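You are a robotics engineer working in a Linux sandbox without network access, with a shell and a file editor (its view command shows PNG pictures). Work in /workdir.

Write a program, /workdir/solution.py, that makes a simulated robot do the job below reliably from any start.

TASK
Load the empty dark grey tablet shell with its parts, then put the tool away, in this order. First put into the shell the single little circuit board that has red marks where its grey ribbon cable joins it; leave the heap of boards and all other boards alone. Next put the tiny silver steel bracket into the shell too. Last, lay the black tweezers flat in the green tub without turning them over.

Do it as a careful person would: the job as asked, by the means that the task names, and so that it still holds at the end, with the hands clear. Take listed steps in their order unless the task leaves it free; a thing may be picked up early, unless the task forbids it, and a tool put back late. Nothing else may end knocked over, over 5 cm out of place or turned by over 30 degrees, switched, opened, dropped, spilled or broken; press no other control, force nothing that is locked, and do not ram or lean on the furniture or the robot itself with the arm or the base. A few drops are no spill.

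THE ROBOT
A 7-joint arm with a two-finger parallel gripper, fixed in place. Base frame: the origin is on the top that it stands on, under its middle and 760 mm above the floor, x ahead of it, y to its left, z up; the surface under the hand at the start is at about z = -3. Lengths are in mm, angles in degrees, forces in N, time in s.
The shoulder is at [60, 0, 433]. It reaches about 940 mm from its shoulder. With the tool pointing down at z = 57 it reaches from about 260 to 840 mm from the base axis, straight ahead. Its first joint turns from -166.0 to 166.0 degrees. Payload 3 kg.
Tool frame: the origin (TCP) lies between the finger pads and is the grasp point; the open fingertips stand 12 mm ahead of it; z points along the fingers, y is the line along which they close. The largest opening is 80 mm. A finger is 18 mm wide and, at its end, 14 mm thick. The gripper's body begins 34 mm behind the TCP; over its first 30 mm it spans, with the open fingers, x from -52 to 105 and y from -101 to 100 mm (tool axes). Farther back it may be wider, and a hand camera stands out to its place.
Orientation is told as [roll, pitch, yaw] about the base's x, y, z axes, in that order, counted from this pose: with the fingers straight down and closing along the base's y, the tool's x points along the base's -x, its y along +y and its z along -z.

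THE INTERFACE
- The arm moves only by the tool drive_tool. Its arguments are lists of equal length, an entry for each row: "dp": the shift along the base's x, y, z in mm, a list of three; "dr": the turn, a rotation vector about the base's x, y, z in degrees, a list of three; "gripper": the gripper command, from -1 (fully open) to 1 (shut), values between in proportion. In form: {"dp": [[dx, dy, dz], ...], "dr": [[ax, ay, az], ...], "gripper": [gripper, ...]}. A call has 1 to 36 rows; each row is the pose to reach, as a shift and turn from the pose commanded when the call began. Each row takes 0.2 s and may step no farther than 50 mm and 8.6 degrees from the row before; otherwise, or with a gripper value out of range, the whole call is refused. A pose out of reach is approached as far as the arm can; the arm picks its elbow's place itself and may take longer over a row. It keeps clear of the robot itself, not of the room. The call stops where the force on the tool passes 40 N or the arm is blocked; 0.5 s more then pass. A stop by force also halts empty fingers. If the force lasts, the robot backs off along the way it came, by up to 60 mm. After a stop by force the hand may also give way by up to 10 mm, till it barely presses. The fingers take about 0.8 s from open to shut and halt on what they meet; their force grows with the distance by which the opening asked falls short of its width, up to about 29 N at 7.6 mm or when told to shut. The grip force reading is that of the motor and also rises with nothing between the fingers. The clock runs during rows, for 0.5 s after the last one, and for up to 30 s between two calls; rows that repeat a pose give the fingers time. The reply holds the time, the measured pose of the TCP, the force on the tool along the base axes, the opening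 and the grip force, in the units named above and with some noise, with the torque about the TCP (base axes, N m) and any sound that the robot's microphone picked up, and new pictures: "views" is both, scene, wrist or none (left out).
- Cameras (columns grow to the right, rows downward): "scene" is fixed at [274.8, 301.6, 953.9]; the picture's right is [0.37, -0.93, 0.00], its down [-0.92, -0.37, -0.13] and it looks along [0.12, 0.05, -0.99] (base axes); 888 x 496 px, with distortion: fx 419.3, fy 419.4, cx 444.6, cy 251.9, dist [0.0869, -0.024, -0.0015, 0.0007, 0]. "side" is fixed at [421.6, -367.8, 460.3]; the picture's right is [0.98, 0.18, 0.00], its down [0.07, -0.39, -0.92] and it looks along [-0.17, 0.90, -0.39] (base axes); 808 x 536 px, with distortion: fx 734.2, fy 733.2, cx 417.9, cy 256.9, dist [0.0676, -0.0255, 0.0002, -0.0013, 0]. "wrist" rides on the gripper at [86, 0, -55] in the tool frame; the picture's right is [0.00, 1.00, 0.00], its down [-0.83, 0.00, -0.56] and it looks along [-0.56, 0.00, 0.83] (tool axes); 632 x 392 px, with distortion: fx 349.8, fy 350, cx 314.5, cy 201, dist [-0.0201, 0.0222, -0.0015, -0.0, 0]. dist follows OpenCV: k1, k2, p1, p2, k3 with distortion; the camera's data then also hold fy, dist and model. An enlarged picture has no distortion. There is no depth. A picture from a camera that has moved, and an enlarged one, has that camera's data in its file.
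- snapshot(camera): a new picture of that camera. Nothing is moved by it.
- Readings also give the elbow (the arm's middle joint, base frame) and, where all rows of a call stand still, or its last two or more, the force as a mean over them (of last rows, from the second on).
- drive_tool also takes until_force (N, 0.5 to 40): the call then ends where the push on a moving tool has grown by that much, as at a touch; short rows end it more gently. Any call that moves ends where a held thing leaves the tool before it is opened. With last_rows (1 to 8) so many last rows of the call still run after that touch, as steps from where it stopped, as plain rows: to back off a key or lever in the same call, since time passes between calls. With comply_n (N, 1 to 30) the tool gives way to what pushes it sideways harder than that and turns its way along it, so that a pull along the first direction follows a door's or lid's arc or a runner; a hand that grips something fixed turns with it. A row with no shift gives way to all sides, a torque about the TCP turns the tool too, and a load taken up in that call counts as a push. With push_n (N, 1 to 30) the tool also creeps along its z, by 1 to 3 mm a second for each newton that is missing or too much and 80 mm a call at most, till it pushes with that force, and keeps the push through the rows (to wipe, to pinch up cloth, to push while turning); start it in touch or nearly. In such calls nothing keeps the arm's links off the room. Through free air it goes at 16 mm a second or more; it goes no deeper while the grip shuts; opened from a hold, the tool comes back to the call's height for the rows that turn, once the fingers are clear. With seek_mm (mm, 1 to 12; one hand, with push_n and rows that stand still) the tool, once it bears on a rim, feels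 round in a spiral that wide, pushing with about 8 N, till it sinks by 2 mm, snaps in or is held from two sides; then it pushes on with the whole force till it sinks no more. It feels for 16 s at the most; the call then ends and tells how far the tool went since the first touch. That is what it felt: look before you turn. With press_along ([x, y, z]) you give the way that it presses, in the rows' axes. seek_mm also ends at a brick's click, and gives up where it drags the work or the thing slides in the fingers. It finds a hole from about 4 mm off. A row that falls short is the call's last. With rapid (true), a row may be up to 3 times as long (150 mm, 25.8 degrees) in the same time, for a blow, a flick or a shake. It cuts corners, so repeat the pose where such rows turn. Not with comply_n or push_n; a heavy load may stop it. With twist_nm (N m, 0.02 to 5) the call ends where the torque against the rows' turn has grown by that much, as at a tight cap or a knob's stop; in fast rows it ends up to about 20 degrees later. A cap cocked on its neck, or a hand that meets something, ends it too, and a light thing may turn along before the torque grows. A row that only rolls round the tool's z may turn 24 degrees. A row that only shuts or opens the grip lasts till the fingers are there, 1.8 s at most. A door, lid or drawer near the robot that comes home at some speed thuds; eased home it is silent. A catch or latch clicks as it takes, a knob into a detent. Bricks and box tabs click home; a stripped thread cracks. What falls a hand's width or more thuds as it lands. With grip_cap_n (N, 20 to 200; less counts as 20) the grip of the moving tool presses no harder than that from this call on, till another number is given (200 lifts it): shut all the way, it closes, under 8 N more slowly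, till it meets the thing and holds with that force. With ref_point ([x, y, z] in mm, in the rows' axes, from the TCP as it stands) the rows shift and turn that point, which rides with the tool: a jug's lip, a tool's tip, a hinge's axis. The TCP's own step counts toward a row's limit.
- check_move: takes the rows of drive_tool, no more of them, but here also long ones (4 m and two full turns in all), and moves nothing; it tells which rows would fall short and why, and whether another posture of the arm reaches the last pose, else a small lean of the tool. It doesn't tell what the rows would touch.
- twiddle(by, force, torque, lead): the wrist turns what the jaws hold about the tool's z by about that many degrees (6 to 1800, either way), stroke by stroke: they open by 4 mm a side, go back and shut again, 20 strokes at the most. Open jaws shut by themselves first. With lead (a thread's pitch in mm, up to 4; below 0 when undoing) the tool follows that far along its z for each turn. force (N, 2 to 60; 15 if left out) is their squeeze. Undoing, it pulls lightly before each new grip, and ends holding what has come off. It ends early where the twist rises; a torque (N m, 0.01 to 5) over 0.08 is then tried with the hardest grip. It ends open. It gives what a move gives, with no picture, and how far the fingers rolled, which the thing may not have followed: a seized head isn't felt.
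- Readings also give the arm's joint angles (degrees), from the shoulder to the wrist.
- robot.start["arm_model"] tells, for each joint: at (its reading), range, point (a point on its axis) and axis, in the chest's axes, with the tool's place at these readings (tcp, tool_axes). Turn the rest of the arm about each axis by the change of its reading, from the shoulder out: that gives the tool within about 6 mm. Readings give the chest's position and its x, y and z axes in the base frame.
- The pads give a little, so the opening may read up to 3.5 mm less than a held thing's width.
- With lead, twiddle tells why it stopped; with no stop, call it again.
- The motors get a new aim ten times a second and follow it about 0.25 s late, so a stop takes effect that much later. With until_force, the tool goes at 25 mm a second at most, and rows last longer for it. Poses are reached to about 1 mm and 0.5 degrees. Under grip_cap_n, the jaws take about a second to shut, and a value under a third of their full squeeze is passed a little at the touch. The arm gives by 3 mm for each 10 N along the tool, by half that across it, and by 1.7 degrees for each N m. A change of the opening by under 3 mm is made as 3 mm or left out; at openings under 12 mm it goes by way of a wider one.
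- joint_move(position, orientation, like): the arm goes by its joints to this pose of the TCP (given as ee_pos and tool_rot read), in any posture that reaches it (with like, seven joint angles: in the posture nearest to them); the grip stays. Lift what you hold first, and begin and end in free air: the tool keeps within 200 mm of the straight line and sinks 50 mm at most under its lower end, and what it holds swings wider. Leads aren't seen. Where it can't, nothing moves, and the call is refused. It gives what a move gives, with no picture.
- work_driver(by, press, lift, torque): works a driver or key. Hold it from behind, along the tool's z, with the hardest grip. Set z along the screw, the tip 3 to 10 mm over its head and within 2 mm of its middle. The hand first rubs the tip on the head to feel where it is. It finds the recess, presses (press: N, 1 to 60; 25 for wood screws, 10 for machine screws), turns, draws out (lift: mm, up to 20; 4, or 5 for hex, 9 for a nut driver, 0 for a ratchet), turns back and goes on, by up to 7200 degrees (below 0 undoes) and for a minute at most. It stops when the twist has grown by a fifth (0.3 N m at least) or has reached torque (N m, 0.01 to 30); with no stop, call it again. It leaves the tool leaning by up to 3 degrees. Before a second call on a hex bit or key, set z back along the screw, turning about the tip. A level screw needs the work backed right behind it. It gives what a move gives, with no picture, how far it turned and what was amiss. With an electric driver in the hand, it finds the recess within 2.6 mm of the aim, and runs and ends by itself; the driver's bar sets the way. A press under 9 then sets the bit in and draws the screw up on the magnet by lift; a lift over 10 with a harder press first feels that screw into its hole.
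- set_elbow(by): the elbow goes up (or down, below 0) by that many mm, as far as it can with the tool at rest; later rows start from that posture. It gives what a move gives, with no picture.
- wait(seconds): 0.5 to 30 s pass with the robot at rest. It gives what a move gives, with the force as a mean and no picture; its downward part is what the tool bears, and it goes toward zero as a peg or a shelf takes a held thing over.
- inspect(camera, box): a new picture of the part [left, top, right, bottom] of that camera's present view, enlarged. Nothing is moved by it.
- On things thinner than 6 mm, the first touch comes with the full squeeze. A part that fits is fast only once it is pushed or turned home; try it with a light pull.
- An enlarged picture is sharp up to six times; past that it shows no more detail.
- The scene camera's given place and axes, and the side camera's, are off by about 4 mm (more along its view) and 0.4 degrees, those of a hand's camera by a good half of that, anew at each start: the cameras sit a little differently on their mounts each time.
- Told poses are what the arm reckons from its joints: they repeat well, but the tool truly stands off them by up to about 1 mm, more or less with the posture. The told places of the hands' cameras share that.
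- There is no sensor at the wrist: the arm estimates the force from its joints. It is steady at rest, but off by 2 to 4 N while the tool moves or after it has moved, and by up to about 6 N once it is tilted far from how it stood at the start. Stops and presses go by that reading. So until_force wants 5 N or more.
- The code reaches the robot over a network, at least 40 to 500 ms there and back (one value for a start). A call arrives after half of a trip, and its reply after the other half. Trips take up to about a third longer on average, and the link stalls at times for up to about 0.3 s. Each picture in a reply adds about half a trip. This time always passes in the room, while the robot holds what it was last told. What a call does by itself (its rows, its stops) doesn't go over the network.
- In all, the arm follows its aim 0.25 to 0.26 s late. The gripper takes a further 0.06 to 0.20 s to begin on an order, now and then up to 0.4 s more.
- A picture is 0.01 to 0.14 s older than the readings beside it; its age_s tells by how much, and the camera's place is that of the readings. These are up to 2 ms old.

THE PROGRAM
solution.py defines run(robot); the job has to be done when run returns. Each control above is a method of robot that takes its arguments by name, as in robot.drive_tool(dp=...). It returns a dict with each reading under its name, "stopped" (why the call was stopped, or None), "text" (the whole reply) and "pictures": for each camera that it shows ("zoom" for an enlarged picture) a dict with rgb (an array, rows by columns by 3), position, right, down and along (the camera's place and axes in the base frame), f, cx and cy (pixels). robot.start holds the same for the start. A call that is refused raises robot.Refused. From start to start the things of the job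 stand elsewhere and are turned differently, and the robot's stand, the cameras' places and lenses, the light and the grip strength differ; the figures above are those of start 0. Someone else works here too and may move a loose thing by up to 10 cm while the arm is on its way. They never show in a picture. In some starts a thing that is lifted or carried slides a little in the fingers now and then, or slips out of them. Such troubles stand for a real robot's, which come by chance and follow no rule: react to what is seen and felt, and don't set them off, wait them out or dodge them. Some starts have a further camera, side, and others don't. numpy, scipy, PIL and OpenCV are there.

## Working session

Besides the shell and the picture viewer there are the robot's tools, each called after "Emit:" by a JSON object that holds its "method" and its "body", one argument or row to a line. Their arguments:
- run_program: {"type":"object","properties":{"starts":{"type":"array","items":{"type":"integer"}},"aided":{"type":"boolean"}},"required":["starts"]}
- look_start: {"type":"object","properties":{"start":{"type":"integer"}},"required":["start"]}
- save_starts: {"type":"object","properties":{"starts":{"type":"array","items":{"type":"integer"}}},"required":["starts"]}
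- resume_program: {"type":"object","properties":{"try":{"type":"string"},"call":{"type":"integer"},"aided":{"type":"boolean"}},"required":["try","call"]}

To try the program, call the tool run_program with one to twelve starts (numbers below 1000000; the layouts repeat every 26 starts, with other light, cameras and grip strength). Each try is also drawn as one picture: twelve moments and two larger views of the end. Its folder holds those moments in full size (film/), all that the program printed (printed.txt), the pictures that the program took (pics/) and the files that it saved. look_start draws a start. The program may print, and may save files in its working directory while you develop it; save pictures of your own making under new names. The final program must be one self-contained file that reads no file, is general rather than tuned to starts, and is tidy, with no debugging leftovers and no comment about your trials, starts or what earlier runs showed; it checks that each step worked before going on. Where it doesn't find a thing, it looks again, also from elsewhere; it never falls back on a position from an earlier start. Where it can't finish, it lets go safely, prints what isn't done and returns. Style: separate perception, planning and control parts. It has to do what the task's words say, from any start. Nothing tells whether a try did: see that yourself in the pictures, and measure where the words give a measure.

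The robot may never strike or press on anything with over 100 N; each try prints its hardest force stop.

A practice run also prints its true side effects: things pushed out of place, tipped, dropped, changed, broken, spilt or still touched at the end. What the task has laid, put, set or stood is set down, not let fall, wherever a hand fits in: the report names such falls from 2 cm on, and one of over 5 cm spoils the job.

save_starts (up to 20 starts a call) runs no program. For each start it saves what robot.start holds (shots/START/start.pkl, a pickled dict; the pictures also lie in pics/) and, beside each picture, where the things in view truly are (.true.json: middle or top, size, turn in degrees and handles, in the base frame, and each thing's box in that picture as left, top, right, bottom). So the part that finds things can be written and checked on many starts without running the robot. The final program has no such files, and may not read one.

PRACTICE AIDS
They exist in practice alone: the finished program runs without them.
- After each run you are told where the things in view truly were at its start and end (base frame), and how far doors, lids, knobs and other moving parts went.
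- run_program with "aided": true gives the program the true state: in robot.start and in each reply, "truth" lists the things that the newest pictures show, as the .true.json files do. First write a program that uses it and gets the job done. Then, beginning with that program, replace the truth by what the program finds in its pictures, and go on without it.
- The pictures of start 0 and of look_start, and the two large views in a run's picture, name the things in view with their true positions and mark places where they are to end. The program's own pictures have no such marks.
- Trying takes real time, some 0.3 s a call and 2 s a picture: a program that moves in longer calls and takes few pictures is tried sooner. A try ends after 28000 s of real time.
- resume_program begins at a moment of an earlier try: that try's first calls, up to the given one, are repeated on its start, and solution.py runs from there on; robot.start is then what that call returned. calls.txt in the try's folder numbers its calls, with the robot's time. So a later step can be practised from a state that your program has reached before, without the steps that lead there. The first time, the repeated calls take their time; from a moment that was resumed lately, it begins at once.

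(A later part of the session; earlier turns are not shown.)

Emit:
{"method": "run_program", "body": {
  "starts": [93,94,95,99,100,106],
  "aided": true
}}

```text
start 93: the program ran to its end; ended at 301 s after 121 calls; force stops 0; side effects: none; picture: runs/037_start93/film.png
truly, at the start (base frame, mm): returned board middle [270.0, 720.0, 34.0], turned 0.0 degrees; tablet shell middle [256.0, 495.0, 5.0], turned 19.0 degrees; steel bracket middle [246.0, 702.0, 34.0], turned -90.0 degrees; tweezers middle [633.0, 568.0, 4.0], turned 8.0 degrees; green pass tub inside top [430.0, 500.0, 2.0], turned 180.0 degrees; green pass tub middle [430.0, 500.0, 18.0], turned 180.0 degrees; emergency stop middle [715.0, 469.0, 86.0], slid to 0.0 (shut 0.0, open 6.0); ribbon cable middle [726.0, 223.0, 3.0], turned to -0.6 degrees (shut 0.0, open 120.0); ribbon cable middle [726.0, 177.0, 3.0], turned to -0.6 degrees (shut 0.0, open 120.0); foam sheet middle [218.0, 429.0, 0.0], its own corners [[314.0, 581.0, 1.0], [127.0, 561.0, 1.0], [121.0, 276.0, -2.0], [308.0, 297.0, -2.0]], 100% lying open; belt speed dial middle [785.0, 411.0, 65.0], turned to 0.0 degrees (shut 0.0, open 90.0); blue test tub middle [775.0, 200.0, 18.0], turned -90.0 degrees; tweezer leg middle [631.0, 565.0, 4.0], turned to -0.0 degrees (shut 0.0, open 3.0); ribbon cable middle [792.0, 223.0, 3.0], turned to 0.6 degrees (shut 0.0, open 120.0); ribbon cable middle [792.0, 177.0, 3.0], turned to 0.6 degrees (shut 0.0, open 120.0); belt stop button middle [797.0, 475.0, 62.0], slid to -0.0 (shut 0.0, open 4.0)
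truly, at the end (base frame, mm): returned board middle [229.0, 511.0, 5.0], turned -42.0 degrees; tablet shell middle [256.0, 495.0, 5.0], turned 19.0 degrees; steel bracket middle [212.0, 698.0, 2.0], turned 131.0 degrees; tweezers middle [633.0, 568.0, 4.0], turned 8.0 degrees; green pass tub inside top [430.0, 500.0, 2.0], turned 180.0 degrees; sponge middle [274.0, 679.0, 19.0]; strap snap middle [119.0, 598.0, 11.0], turned 44.0 degrees; earth cord middle [103.0, 692.0, 2.0]; wrist strap middle [92.0, 571.0, 11.0], its own corners [[114.0, 595.0, 1.0], [117.0, 593.0, 1.0], [116.0, 592.0, 22.0], [114.0, 595.0, 22.0]], 17% lying open; ribbon cable middle [263.0, 480.0, 4.0], turned to 0.4 degrees (shut 0.0, open 120.0); foam sheet middle [218.0, 429.0, 0.0], its own corners [[314.0, 581.0, 1.0], [127.0, 561.0, 1.0], [121.0, 276.0, -2.0], [308.0, 296.0, -2.0]], 100% lying open; charging board middle [-6.0, 549.0, 3.0], turned 135.0 degrees; ribbon cable middle [-38.0, 596.0, 15.0], turned to -8.6 degrees (shut 0.0, open 120.0); charging board middle [-11.0, 531.0, 17.0], turned 133.0 degrees; charging board middle [7.0, 522.0, 2.0], turned 125.0 degrees; ribbon cable middle [311.0, 435.0, 6.0], turned to -4.9 degrees (shut 0.0, open 120.0)
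truly, parts that move: emergency stop slides from 0 (shut) to 6 (open) mm: 0 at the start, 0 to 0 on the way, 0 at the end; ribbon cable turns from 0 (shut) to 120 (open) degrees: -0.6 at the start, -0.6 to -0.6 on the way, -0.6 at the end; ribbon cable turns from 0 (shut) to 120 (open) degrees: -0.6 at the start, -0.6 to -0.6 on the way, -0.6 at the end; belt speed dial turns from 0 (shut) to 90 (open) degrees: 0 at the start, 0 to 0 on the way, 0 at the end; tweezer leg turns from 0 (shut) to 3 (open) degrees: -0 at the start, -0 to -0 on the way, -0 at the end; ribbon cable turns from 0 (shut) to 120 (open) degrees: 0.6 at the start, 0.6 to 0.6 on the way, 0.6 at the end; ribbon cable turns from 0 (shut) to 120 (open) degrees: 0.6 at the start, 0.6 to 0.6 on the way, 0.6 at the end; belt stop button slides from 0 (shut) to 4 (open) mm: -0 at the start, -0 to -0 on the way, -0 at the end

start 94: the program ran to its end; ended at 516 s after 227 calls; force stops 1, the hardest at 40 N; side effects: none; picture: runs/037_start94/film.png
truly, at the start (base frame, mm): returned board middle [488.0, 531.0, 34.0], turned -45.0 degrees; tablet shell middle [245.0, 357.0, 6.0], turned 137.0 degrees; steel bracket middle [484.0, 553.0, 34.0], turned 41.0 degrees; tweezers middle [588.0, 363.0, 4.0], turned 100.0 degrees; green pass tub inside top [445.0, 262.0, 2.0], turned 135.0 degrees; emergency stop middle [625.0, 38.0, 86.0], slid to 0.0 (shut 0.0, open 6.0); belt speed dial middle [634.0, -52.0, 65.0], turned to 0.0 degrees (shut 0.0, open 90.0); belt stop button middle [687.0, -16.0, 62.0], slid to -0.0 (shut 0.0, open 4.0); green pass tub middle [445.0, 262.0, 18.0], turned 135.0 degrees; belt mains switch middle [677.0, -96.0, 65.0], turned to 90.0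 degrees (shut 0.0, open 90.0); belt start button middle [723.0, -51.0, 62.0], slid to -0.0 (shut 0.0, open 4.0); ribbon cable middle [459.0, -144.0, 3.0], turned to -0.6 degrees (shut 0.0, open 120.0); tweezer leg middle [591.0, 362.0, 4.0], turned to -0.0 degrees (shut 0.0, open 3.0); screw shaker middle [739.0, 265.0, 15.0], turned 155.0 degrees; blue test tub middle [477.0, -194.0, 18.0], turned -135.0 degrees; ribbon cable middle [506.0, -190.0, 3.0], turned to 0.6 degrees (shut 0.0, open 120.0)
truly, at the end (base frame, mm): returned board middle [213.0, 321.0, 5.0], turned 26.0 degrees; tablet shell middle [245.0, 357.0, 5.0], turned 135.0 degrees; steel bracket middle [243.0, 382.0, 5.0], turned 15.0 degrees; tweezers middle [442.0, 264.0, 6.0], turned 45.0 degrees; green pass tub inside top [445.0, 262.0, 2.0], turned 135.0 degrees; ribbon cable middle [254.0, 341.0, 4.0], turned to 0.6 degrees (shut 0.0, open 120.0); foam sheet middle [245.0, 361.0, 0.0], its own corners [[422.0, 399.0, 1.0], [276.0, 519.0, 1.0], [68.0, 324.0, -2.0], [213.0, 204.0, -2.0]], 100% lying open; ribbon cable middle [313.0, 370.0, 4.0], turned to -0.6 degrees (shut 0.0, open 120.0); wrist strap middle [257.0, 552.0, 11.0], its own corners [[289.0, 553.0, 1.0], [289.0, 549.0, 1.0], [289.0, 549.0, 22.0], [289.0, 553.0, 22.0]], 17% lying open; strap snap middle [294.0, 551.0, 11.0], turned -1.0 degrees; charging board middle [140.0, 540.0, 1.0], turned 97.0 degrees; charging board middle [121.0, 553.0, 13.0], turned 83.0 degrees; charging board middle [134.0, 563.0, 5.0], turned 87.0 degrees; charging board middle [97.0, 541.0, 3.0], turned 81.0 degrees; charging board middle [162.0, 576.0, 2.0], turned 80.0 degrees; charging board middle [132.0, 584.0, 19.0], turned 81.0 degrees
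truly, parts that move: emergency stop slides from 0 (shut) to 6 (open) mm: 0 at the start, 0 to 0 on the way, 0 at the end; belt speed dial turns from 0 (shut) to 90 (open) degrees: 0 at the start, 0 to 0 on the way, 0 at the end; belt stop button slides from 0 (shut) to 4 (open) mm: -0 at the start, -0 to -0 on the way, -0 at the end; belt mains switch turns from 0 (shut) to 90 (open) degrees: 90 at the start, 90 to 90 on the way, 90 at the end; belt start button slides from 0 (shut) to 4 (open) mm: -0 at the start, -0 to -0 on the way, -0 at the end; ribbon cable turns from 0 (shut) to 120 (open) degrees: -0.6 at the start, -0.6 to -0.6 on the way, -0.6 at the end; tweezer leg turns from 0 (shut) to 3 (open) degrees: -0 at the start, -0 to 2.8 on the way, -0 at the end; ribbon cable turns from 0 (shut) to 120 (open) degrees: 0.6 at the start, 0.6 to 0.6 on the way, 0.6 at the end

start 95: the program ran to its end; ended at 399 s after 162 calls; force stops 0; side effects: returned board was let fall 2 cm into its place; steel bracket was let fall 4 cm into its place; picture: runs/037_start95/film.png
truly, at the start (base frame, mm): returned board middle [346.0, 601.0, 34.0], turned -45.0 degrees; tablet shell middle [104.0, 428.0, 6.0], turned 137.0 degrees; steel bracket middle [342.0, 558.0, 34.0], turned 40.0 degrees; tweezers middle [481.0, 498.0, 4.0], turned -44.0 degrees; green pass tub inside top [304.0, 332.0, 2.0], turned 135.0 degrees; charging board middle [-20.0, 624.0, 13.0], turned 83.0 degrees; charging board middle [-45.0, 611.0, 3.0], turned 81.0 degrees; charging board middle [-63.0, 624.0, 10.0], turned 71.0 degrees; charging board middle [-80.0, 608.0, 3.0], turned 67.0 degrees; charging board middle [-1.0, 611.0, 1.0], turned 97.0 degrees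; charging board middle [-27.0, 644.0, 15.0], turned 75.0 degrees; charging board middle [-10.0, 655.0, 19.0], turned 81.0 degrees; charging board middle [-48.0, 636.0, 5.0], turned 77.0 degrees; charging board middle [-8.0, 634.0, 5.0], turned 87.0 degrees; face-down charging board middle [-77.0, 634.0, 5.0], turned 64.0 degrees; charging board middle [-12.0, 648.0, 11.0], turned 77.0 degrees
truly, at the end (base frame, mm): returned board middle [86.0, 405.0, 5.0], turned 70.0 degrees; tablet shell middle [111.0, 435.0, 5.0], turned 140.0 degrees; steel bracket middle [236.0, 508.0, 3.0], turned -10.0 degrees; tweezers middle [481.0, 498.0, 4.0], turned -44.0 degrees; green pass tub inside top [304.0, 332.0, 2.0], turned 135.0 degrees; emergency stop middle [484.0, 109.0, 86.0], slid to 0.0 (shut 0.0, open 6.0); belt stop button middle [546.0, 55.0, 62.0], slid to -0.0 (shut 0.0, open 4.0); belt start button middle [581.0, 20.0, 62.0], slid to -0.0 (shut 0.0, open 4.0); screw shaker middle [598.0, 336.0, 15.0], turned 155.0 degrees; belt speed dial middle [492.0, 18.0, 65.0], turned to 0.0 degrees (shut 0.0, open 90.0); belt mains switch middle [536.0, -25.0, 65.0], turned to 90.0 degrees (shut 0.0, open 90.0); test button middle [684.0, -72.0, 57.0], slid to -0.0 (shut 0.0, open 4.0); tester power switch middle [641.0, -115.0, 60.0], turned to 0.0 degrees (shut 0.0, open 90.0); green pass tub middle [304.0, 332.0, 18.0], turned 135.0 degrees; tweezer leg middle [478.0, 497.0, 4.0], turned to -0.0 degrees (shut 0.0, open 3.0); board tester middle [661.0, -166.0, 38.0], turned 135.0 degrees
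truly, parts that move: ribbon cable turns from 0 (shut) to 120 (open) degrees: 4.4 at the start, 3.7 to 4.5 on the way, 3.7 at the end; ribbon cable turns from 0 (shut) to 120 (open) degrees: 8.2 at the start, 8.2 to 8.7 on the way, 8.7 at the end; tweezer leg turns from 0 (shut) to 3 (open) degrees: -0 at the start, -0 to -0 on the way, -0 at the end; ribbon cable turns from 0 (shut) to 120 (open) degrees: -8.6 at the start, -8.6 to -8.6 on the way, -8.6 at the end; ribbon cable turns from 0 (shut) to 120 (open) degrees: 9.1 at the start, 9.1 to 9.1 on the way, 9.1 at the end; ribbon cable turns from 0 (shut) to 120 (open) degrees: 9.3 at the start, 9.3 to 9.3 on the way, 9.3 at the end; ribbon cable turns from 0 (shut) to 120 (open) degrees: 2.2 at the start, 2.2 to 2.2 on the way, 2.2 at the end; ribbon cable turns from 0 (shut) to 120 (open) degrees: 9.4 at the start, 9.4 to 9.4 on the way, 9.4 at the end

start 99: the program ran to its end; ended at 259 s after 107 calls; force stops 0; side effects: steel bracket was let fall 4 cm into its place; picture: runs/037_start99/film.png
truly, at the start (base frame, mm): returned board middle [417.0, 601.0, 34.0], turned -45.0 degrees; tablet shell middle [219.0, 467.0, 5.0], turned -49.0 degrees; steel bracket middle [372.0, 590.0, 34.0], turned -5.0 degrees; tweezers middle [536.0, 434.0, 4.0], turned 60.0 degrees; green pass tub inside top [375.0, 332.0, 2.0], turned 135.0 degrees; green pass tub middle [375.0, 332.0, 18.0], turned 135.0 degrees; foam sheet middle [174.0, 432.0, 0.0], its own corners [[351.0, 472.0, 1.0], [203.0, 590.0, 1.0], [-2.0, 393.0, -2.0], [145.0, 275.0, -2.0]], 100% lying open; ribbon cable middle [449.0, 569.0, 31.0], turned to 4.4 degrees (shut 0.0, open 120.0); sponge middle [403.0, 587.0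, 16.0]; ribbon cable middle [495.0, 523.0, 21.0], turned to 8.2 degrees (shut 0.0, open 120.0); strap snap middle [224.0, 622.0, 11.0], turned -1.0 degrees; wrist strap middle [186.0, 622.0, 11.0], its own corners [[219.0, 624.0, 1.0], [218.0, 620.0, 1.0], [218.0, 620.0, 22.0], [218.0, 624.0, 22.0]], 17% lying open; tweezer leg middle [537.0, 431.0, 4.0], turned to -0.0 degrees (shut 0.0, open 3.0); earth cord middle [279.0, 700.0, 2.0]; charging board middle [69.0, 611.0, 1.0], turned 97.0 degrees; charging board middle [91.0, 647.0, 2.0], turned 80.0 degrees
truly, at the end (base frame, mm): returned board middle [186.0, 433.0, 5.0], turned 21.0 degrees; tablet shell middle [219.0, 467.0, 5.0], turned -49.0 degrees; steel bracket middle [253.0, 518.0, 5.0], turned -27.0 degrees; tweezers middle [377.0, 333.0, 6.0], turned 45.0 degrees; green pass tub inside top [375.0, 332.0, 2.0], turned 135.0 degrees; ribbon cable middle [290.0, 474.0, 5.0], turned to -2.4 degrees (shut 0.0, open 120.0); ribbon cable middle [229.0, 450.0, 4.0], turned to 0.6 degrees (shut 0.0, open 120.0); strap snap middle [224.0, 622.0, 11.0], turned -1.0 degrees; foam sheet middle [174.0, 432.0, 0.0], its own corners [[351.0, 472.0, 1.0], [203.0, 590.0, 1.0], [-2.0, 393.0, -2.0], [145.0, 275.0, -2.0]], 100% lying open; wrist strap middle [186.0, 622.0, 11.0], its own corners [[219.0, 624.0, 1.0], [218.0, 620.0, 1.0], [218.0, 620.0, 22.0], [218.0, 624.0, 22.0]], 17% lying open; sponge middle [398.0, 578.0, 16.0]; green pass tub middle [375.0, 332.0, 18.0], turned 135.0 degrees; earth cord middle [279.0, 700.0, 2.0]; tweezer leg middle [378.0, 329.0, 6.0], turned to -0.0 degrees (shut 0.0, open 3.0); charging board middle [69.0, 611.0, 1.0], turned 97.0 degrees; charging board middle [91.0, 647.0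, 2.0], turned 80.0 degrees
truly, parts that move: ribbon cable turns from 0 (shut) to 120 (open) degrees: 4.4 at the start, 4.4 to 4.4 on the way, 4.4 at the end; ribbon cable turns from 0 (shut) to 120 (open) degrees: 8.2 at the start, 8.2 to 9 on the way, 9 at the end; tweezer leg turns from 0 (shut) to 3 (open) degrees: -0 at the start, -0 to 2.8 on the way, -0 at the end; ribbon cable turns from 0 (shut) to 120 (open) degrees: 4.4 at the start, 4.4 to 4.4 on the way, 4.4 at the end; ribbon cable turns from 0 (shut) to 120 (open) degrees: -8.6 at the start, -8.6 to -8.6 on the way, -8.6 at the end; ribbon cable turns from 0 (shut) to 120 (open) degrees: 3.8 at the start, 3.8 to 4.1 on the way, 4.1 at the end; ribbon cable turns from 0 (shut) to 120 (open) degrees: 9.2 at the start, 9.2 to 9.2 on the way, 9.2 at the end; ribbon cable turns from 0 (shut) to 120 (open) degrees: 13.3 at the start, 13.3 to 13.3 on the way, 13.3 at the end

start 100: the program ran to its end; ended at 266 s after 110 calls; force stops 0; side effects: steel bracket was let fall 3 cm into its place; picture: runs/037_start100/film.png
truly, at the start (base frame, mm): returned board middle [270.0, 720.0, 34.0], turned 0.0 degrees; tablet shell middle [272.0, 493.0, 5.0], turned 169.0 degrees; steel bracket middle [256.0, 679.0, 34.0], turned 72.0 degrees; tweezers middle [615.0, 543.0, 4.0], turned -145.0 degrees; green pass tub inside top [430.0, 500.0, 2.0], turned 180.0 degrees; foam sheet middle [218.0, 429.0, 0.0], its own corners [[314.0, 581.0, 1.0], [127.0, 561.0, 1.0], [121.0, 276.0, -2.0], [308.0, 297.0, -2.0]], 100% lying open; green pass tub middle [430.0, 500.0, 18.0], turned 180.0 degrees; wrist strap middle [92.0, 571.0, 11.0], its own corners [[114.0, 595.0, 1.0], [117.0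, 593.0, 1.0], [116.0, 592.0, 22.0], [114.0, 595.0, 22.0]], 17% lying open; strap snap middle [119.0, 598.0, 11.0], turned 44.0 degrees; charging board middle [17.0, 481.0, 1.0], turned 142.0 degrees; belt tray middle [-18.0, 233.0, 4.0], turned 180.0 degrees; charging board middle [-5.0, 477.0, 13.0], turned 128.0 degrees; charging board middle [-14.0, 451.0, 3.0], turned 126.0 degrees; charging board middle [-3.0, 493.0, 5.0], turned 132.0 degrees; charging board middle [-37.0, 423.0, 3.0], turned 112.0 degrees; charging board middle [7.0, 522.0, 2.0], turned 125.0 degrees
truly, at the end (base frame, mm): returned board middle [257.0, 453.0, 5.0], turned 59.0 degrees; tablet shell middle [274.0, 494.0, 5.0], turned 167.0 degrees; steel bracket middle [268.0, 596.0, 7.0], turned 148.0 degrees; tweezers middle [432.0, 500.0, 6.0], turned -90.0 degrees; green pass tub inside top [430.0, 500.0, 2.0], turned 180.0 degrees; ribbon cable middle [314.0, 549.0, 4.0], turned to -0.6 degrees (shut 0.0, open 120.0); ribbon cable middle [280.0, 492.0, 4.0], turned to 0.6 degrees (shut 0.0, open 120.0); sponge middle [271.0, 700.0, 16.0]; strap snap middle [119.0, 598.0, 11.0], turned 44.0 degrees; foam sheet middle [218.0, 429.0, 0.0], its own corners [[314.0, 581.0, 1.0], [127.0, 561.0, 1.0], [121.0, 276.0, -2.0], [308.0, 297.0, -2.0]], 100% lying open; green pass tub middle [430.0, 500.0, 18.0], turned 180.0 degrees; tweezer leg middle [429.0, 502.0, 6.0], turned to -0.0 degrees (shut 0.0, open 3.0); wrist strap middle [92.0, 571.0, 11.0], its own corners [[114.0, 595.0, 1.0], [117.0, 593.0, 1.0], [116.0, 592.0, 22.0], [114.0, 595.0, 22.0]], 17% lying open; earth cord middle [103.0, 692.0, 2.0]; charging board middle [7.0, 522.0, 2.0], turned 125.0 degrees; charging board middle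 [17.0, 481.0, 1.0], turned 142.0 degrees
truly, parts that move: ribbon cable turns from 0 (shut) to 120 (open) degrees: 4.4 at the start, 4.2 to 4.4 on the way, 4.2 at the end; ribbon cable turns from 0 (shut) to 120 (open) degrees: 8.1 at the start, 8.1 to 9.4 on the way, 9.4 at the end; ribbon cable turns from 0 (shut) to 120 (open) degrees: -8.6 at the start, -8.6 to -8.6 on the way, -8.6 at the end; ribbon cable turns from 0 (shut) to 120 (open) degrees: -0.2 at the start, -0.2 to -0.2 on the way, -0.2 at the end; ribbon cable turns from 0 (shut) to 120 (open) degrees: 4 at the start, 4 to 4 on the way, 4 at the end; ribbon cable turns from 0 (shut) to 120 (open) degrees: 8.9 at the start, 8.9 to 8.9 on the way, 8.9 at the end; ribbon cable turns from 0 (shut) to 120 (open) degrees: 3.5 at the start, 3.5 to 3.5 on the way, 3.5 at the end; ribbon cable turns from 0 (shut) to 120 (open) degrees: 13.3 at the start, 13.3 to 13.3 on the way, 13.3 at the end

start 106: the program ran to its end; ended at 292 s after 128 calls; force stops 0; side effects: none; picture: runs/037_start106/film.png
truly, at the start (base frame, mm): returned board middle [270.0, 720.0, 34.0], turned 0.0 degrees; tablet shell middle [273.0, 493.0, 5.0], turned 162.0 degrees; steel bracket middle [278.0, 682.0, 34.0], turned 70.0 degrees; tweezers middle [575.0, 506.0, 4.0], turned -67.0 degrees; green pass tub inside top [430.0, 500.0, 2.0], turned 180.0 degrees; ribbon cable middle [726.0, 177.0, 3.0], turned to -0.6 degrees (shut 0.0, open 120.0); ribbon cable middle [726.0, 223.0, 3.0], turned to -0.6 degrees (shut 0.0, open 120.0); blue test tub middle [775.0, 200.0, 18.0], turned -90.0 degrees; dust brush middle [760.0, 10.0, 17.0], turned -172.0 degrees; ribbon cable middle [792.0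, 177.0, 3.0], turned to 0.6 degrees (shut 0.0, open 120.0); green pass tub middle [430.0, 500.0, 18.0], turned 180.0 degrees; ribbon cable middle [792.0, 223.0, 3.0], turned to 0.6 degrees (shut 0.0, open 120.0); foam sheet middle [218.0, 429.0, 0.0], its own corners [[314.0, 581.0, 1.0], [127.0, 561.0, 1.0], [121.0, 276.0, -2.0], [308.0, 297.0, -2.0]], 100% lying open; emergency stop middle [715.0, 469.0, 86.0], slid to 0.0 (shut 0.0, open 6.0); tweezer leg middle [572.0, 506.0, 4.0], turned to -0.0 degrees (shut 0.0, open 3.0); charging board middle [838.0, 177.0, 4.0], turned 180.0 degrees
truly, at the end (base frame, mm): returned board middle [258.0, 450.0, 5.0], turned 51.0 degrees; tablet shell middle [273.0, 493.0, 5.0], turned 162.0 degrees; steel bracket middle [261.0, 523.0, 5.0], turned 51.0 degrees; tweezers middle [431.0, 497.0, 6.0], turned -90.0 degrees; green pass tub inside top [430.0, 500.0, 2.0], turned 180.0 degrees; ribbon cable middle [287.0, 486.0, 4.0], turned to 0.6 degrees (shut 0.0, open 120.0); ribbon cable middle [328.0, 538.0, 4.0], turned to -0.6 degrees (shut 0.0, open 120.0); foam sheet middle [218.0, 429.0, 0.0], its own corners [[314.0, 581.0, 1.0], [127.0, 561.0, 1.0], [121.0, 276.0, -2.0], [308.0, 297.0, -2.0]], 100% lying open; strap snap middle [119.0, 598.0, 11.0], turned 44.0 degrees; green pass tub middle [430.0, 500.0, 18.0], turned 180.0 degrees; tweezer leg middle [429.0, 499.0, 6.0], turned to -0.0 degrees (shut 0.0, open 3.0); wrist strap middle [92.0, 571.0, 11.0], its own corners [[114.0, 595.0, 1.0], [117.0, 593.0, 1.0], [116.0, 592.0, 22.0], [114.0, 595.0, 22.0]], 17% lying open; sponge middle [270.0, 700.0, 16.0]; earth cord middle [103.0, 692.0, 2.0]; charging board middle [17.0, 481.0, 1.0], turned 142.0 degrees;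 charging board middle [7.0, 522.0, 2.0], turned 125.0 degrees
truly, parts that move: ribbon cable turns from 0 (shut) to 120 (open) degrees: -0.6 at the start, -0.6 to -0.6 on the way, -0.6 at the end; ribbon cable turns from 0 (shut) to 120 (open) degrees: -0.6 at the start, -0.6 to -0.6 on the way, -0.6 at the end; ribbon cable turns from 0 (shut) to 120 (open) degrees: 0.6 at the start, 0.6 to 0.6 on the way, 0.6 at the end; ribbon cable turns from 0 (shut) to 120 (open) degrees: 0.6 at the start, 0.6 to 0.6 on the way, 0.6 at the end; emergency stop slides from 0 (shut) to 6 (open) mm: 0 at the start, 0 to 0 on the way, 0 at the end; tweezer leg turns from 0 (shut) to 3 (open) degrees: -0 at the start, -0 to 2.8 on the way, -0 at the end; ribbon cable turns from 0 (shut) to 120 (open) degrees: 4.4 at the start, 4.4 to 4.4 on the way, 4.4 at the end; ribbon cable turns from 0 (shut) to 120 (open) degrees: 8.2 at the start, 8.2 to 8.8 on the way, 8.8 at the end
```

```bash
cd /workdir; python3 dev/story.py 37 2>&1 | cut -c1-260 | head -200
```

```text
037_start100 bo#6=1.12/1 bo#8=1.23/1 w42.8@30 [INJECT board 9 27] [it slipped] {z32 t8} bo#25=1.12/3 bo#27=1.14/1 w42.8@30 {z3 t0} bo#47=1.23/0 {z32 t2} br#51=.71/1 br#53=.91/1 w25.4@30 [INJECT bracket 6 14] [it slipped] {z3 t10} br#72=.57/2 tw#77=.89/3 tw#79=
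037_start106 bo#6=1.26/1 bo#8=1.25/1 w23.8@30 [INJECT board 5 36] [it slipped] {z32 t0} bo#25=1.27/1 bo#27=1.24/2 w23.8@29 {z5 t3} bo#48=1.27/1 br#52=1.05/1 br#54=1.01/1 w25.1@30 [INJECT bracket 1 14] [it slipped] {z32 t0} br#71=1.02/1 br#73=.99/0 w25.1@30 {z3
037_start93 bo#8=1.26/1 bo#10=1.25/1 w42.8@30 [INJECT board 14 33] [it slipped] {z32 t0} bo#27=1.23/1 bo#29=1.24/1 w23.9@29 {z3 t0} bo#47=1.26/2 {z0 t0} br#51=.62/1 [there is no way to take it] br#55- br#57- br#59=.65/2 [there is no way to take it] br#63- br#6
037_start94 bo#8=1.17/2 bo#10=1.21/2 w43.2@29 [INJECT board 14 31] [it slipped] {z0 t0} bo#27=1.13/2 bo#29=1.10/2 w0.0@3 [the fingers missed it] {z0 t0} bo#41=.84/2 bo#43=.95/1 w0.0@2 [the fingers missed it] bo#55=1.08/2 bo#57=1.09/2 w24.0@1 [it slipped] {z0 t
037_start95 bo#6=1.10/1 bo#8=1.22/1 w42.9@29 [INJECT board 18 33] [it slipped] {z0 t14} bo#27=1.06/2 bo#29=.98/2 <shell by 17> w23.8@10 [the fingers missed it] {z0 t26} bo#41=.77/5 bo#43=.94/4 [it has moved] bo#49=.63/4 bo#51=.83/2 w23.8@3 [it slipped] {z3 t0}
037_start99 bo#6=1.18/2 bo#8=1.22/1 w43.1@30 [INJECT board 8 29] [it slipped] {z32 t6} bo#25=1.19/1 bo#27=1.24/1 w42.6@30 {z3 t0} bo#47=1.25/2 {z32 t0} br#51=1.00/1 br#53=.96/1 w25.5@30 [INJECT bracket 12 16] [it slipped] {z3 t0} br#70=.94/2 tw#77=.92/3 tw#79=
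```

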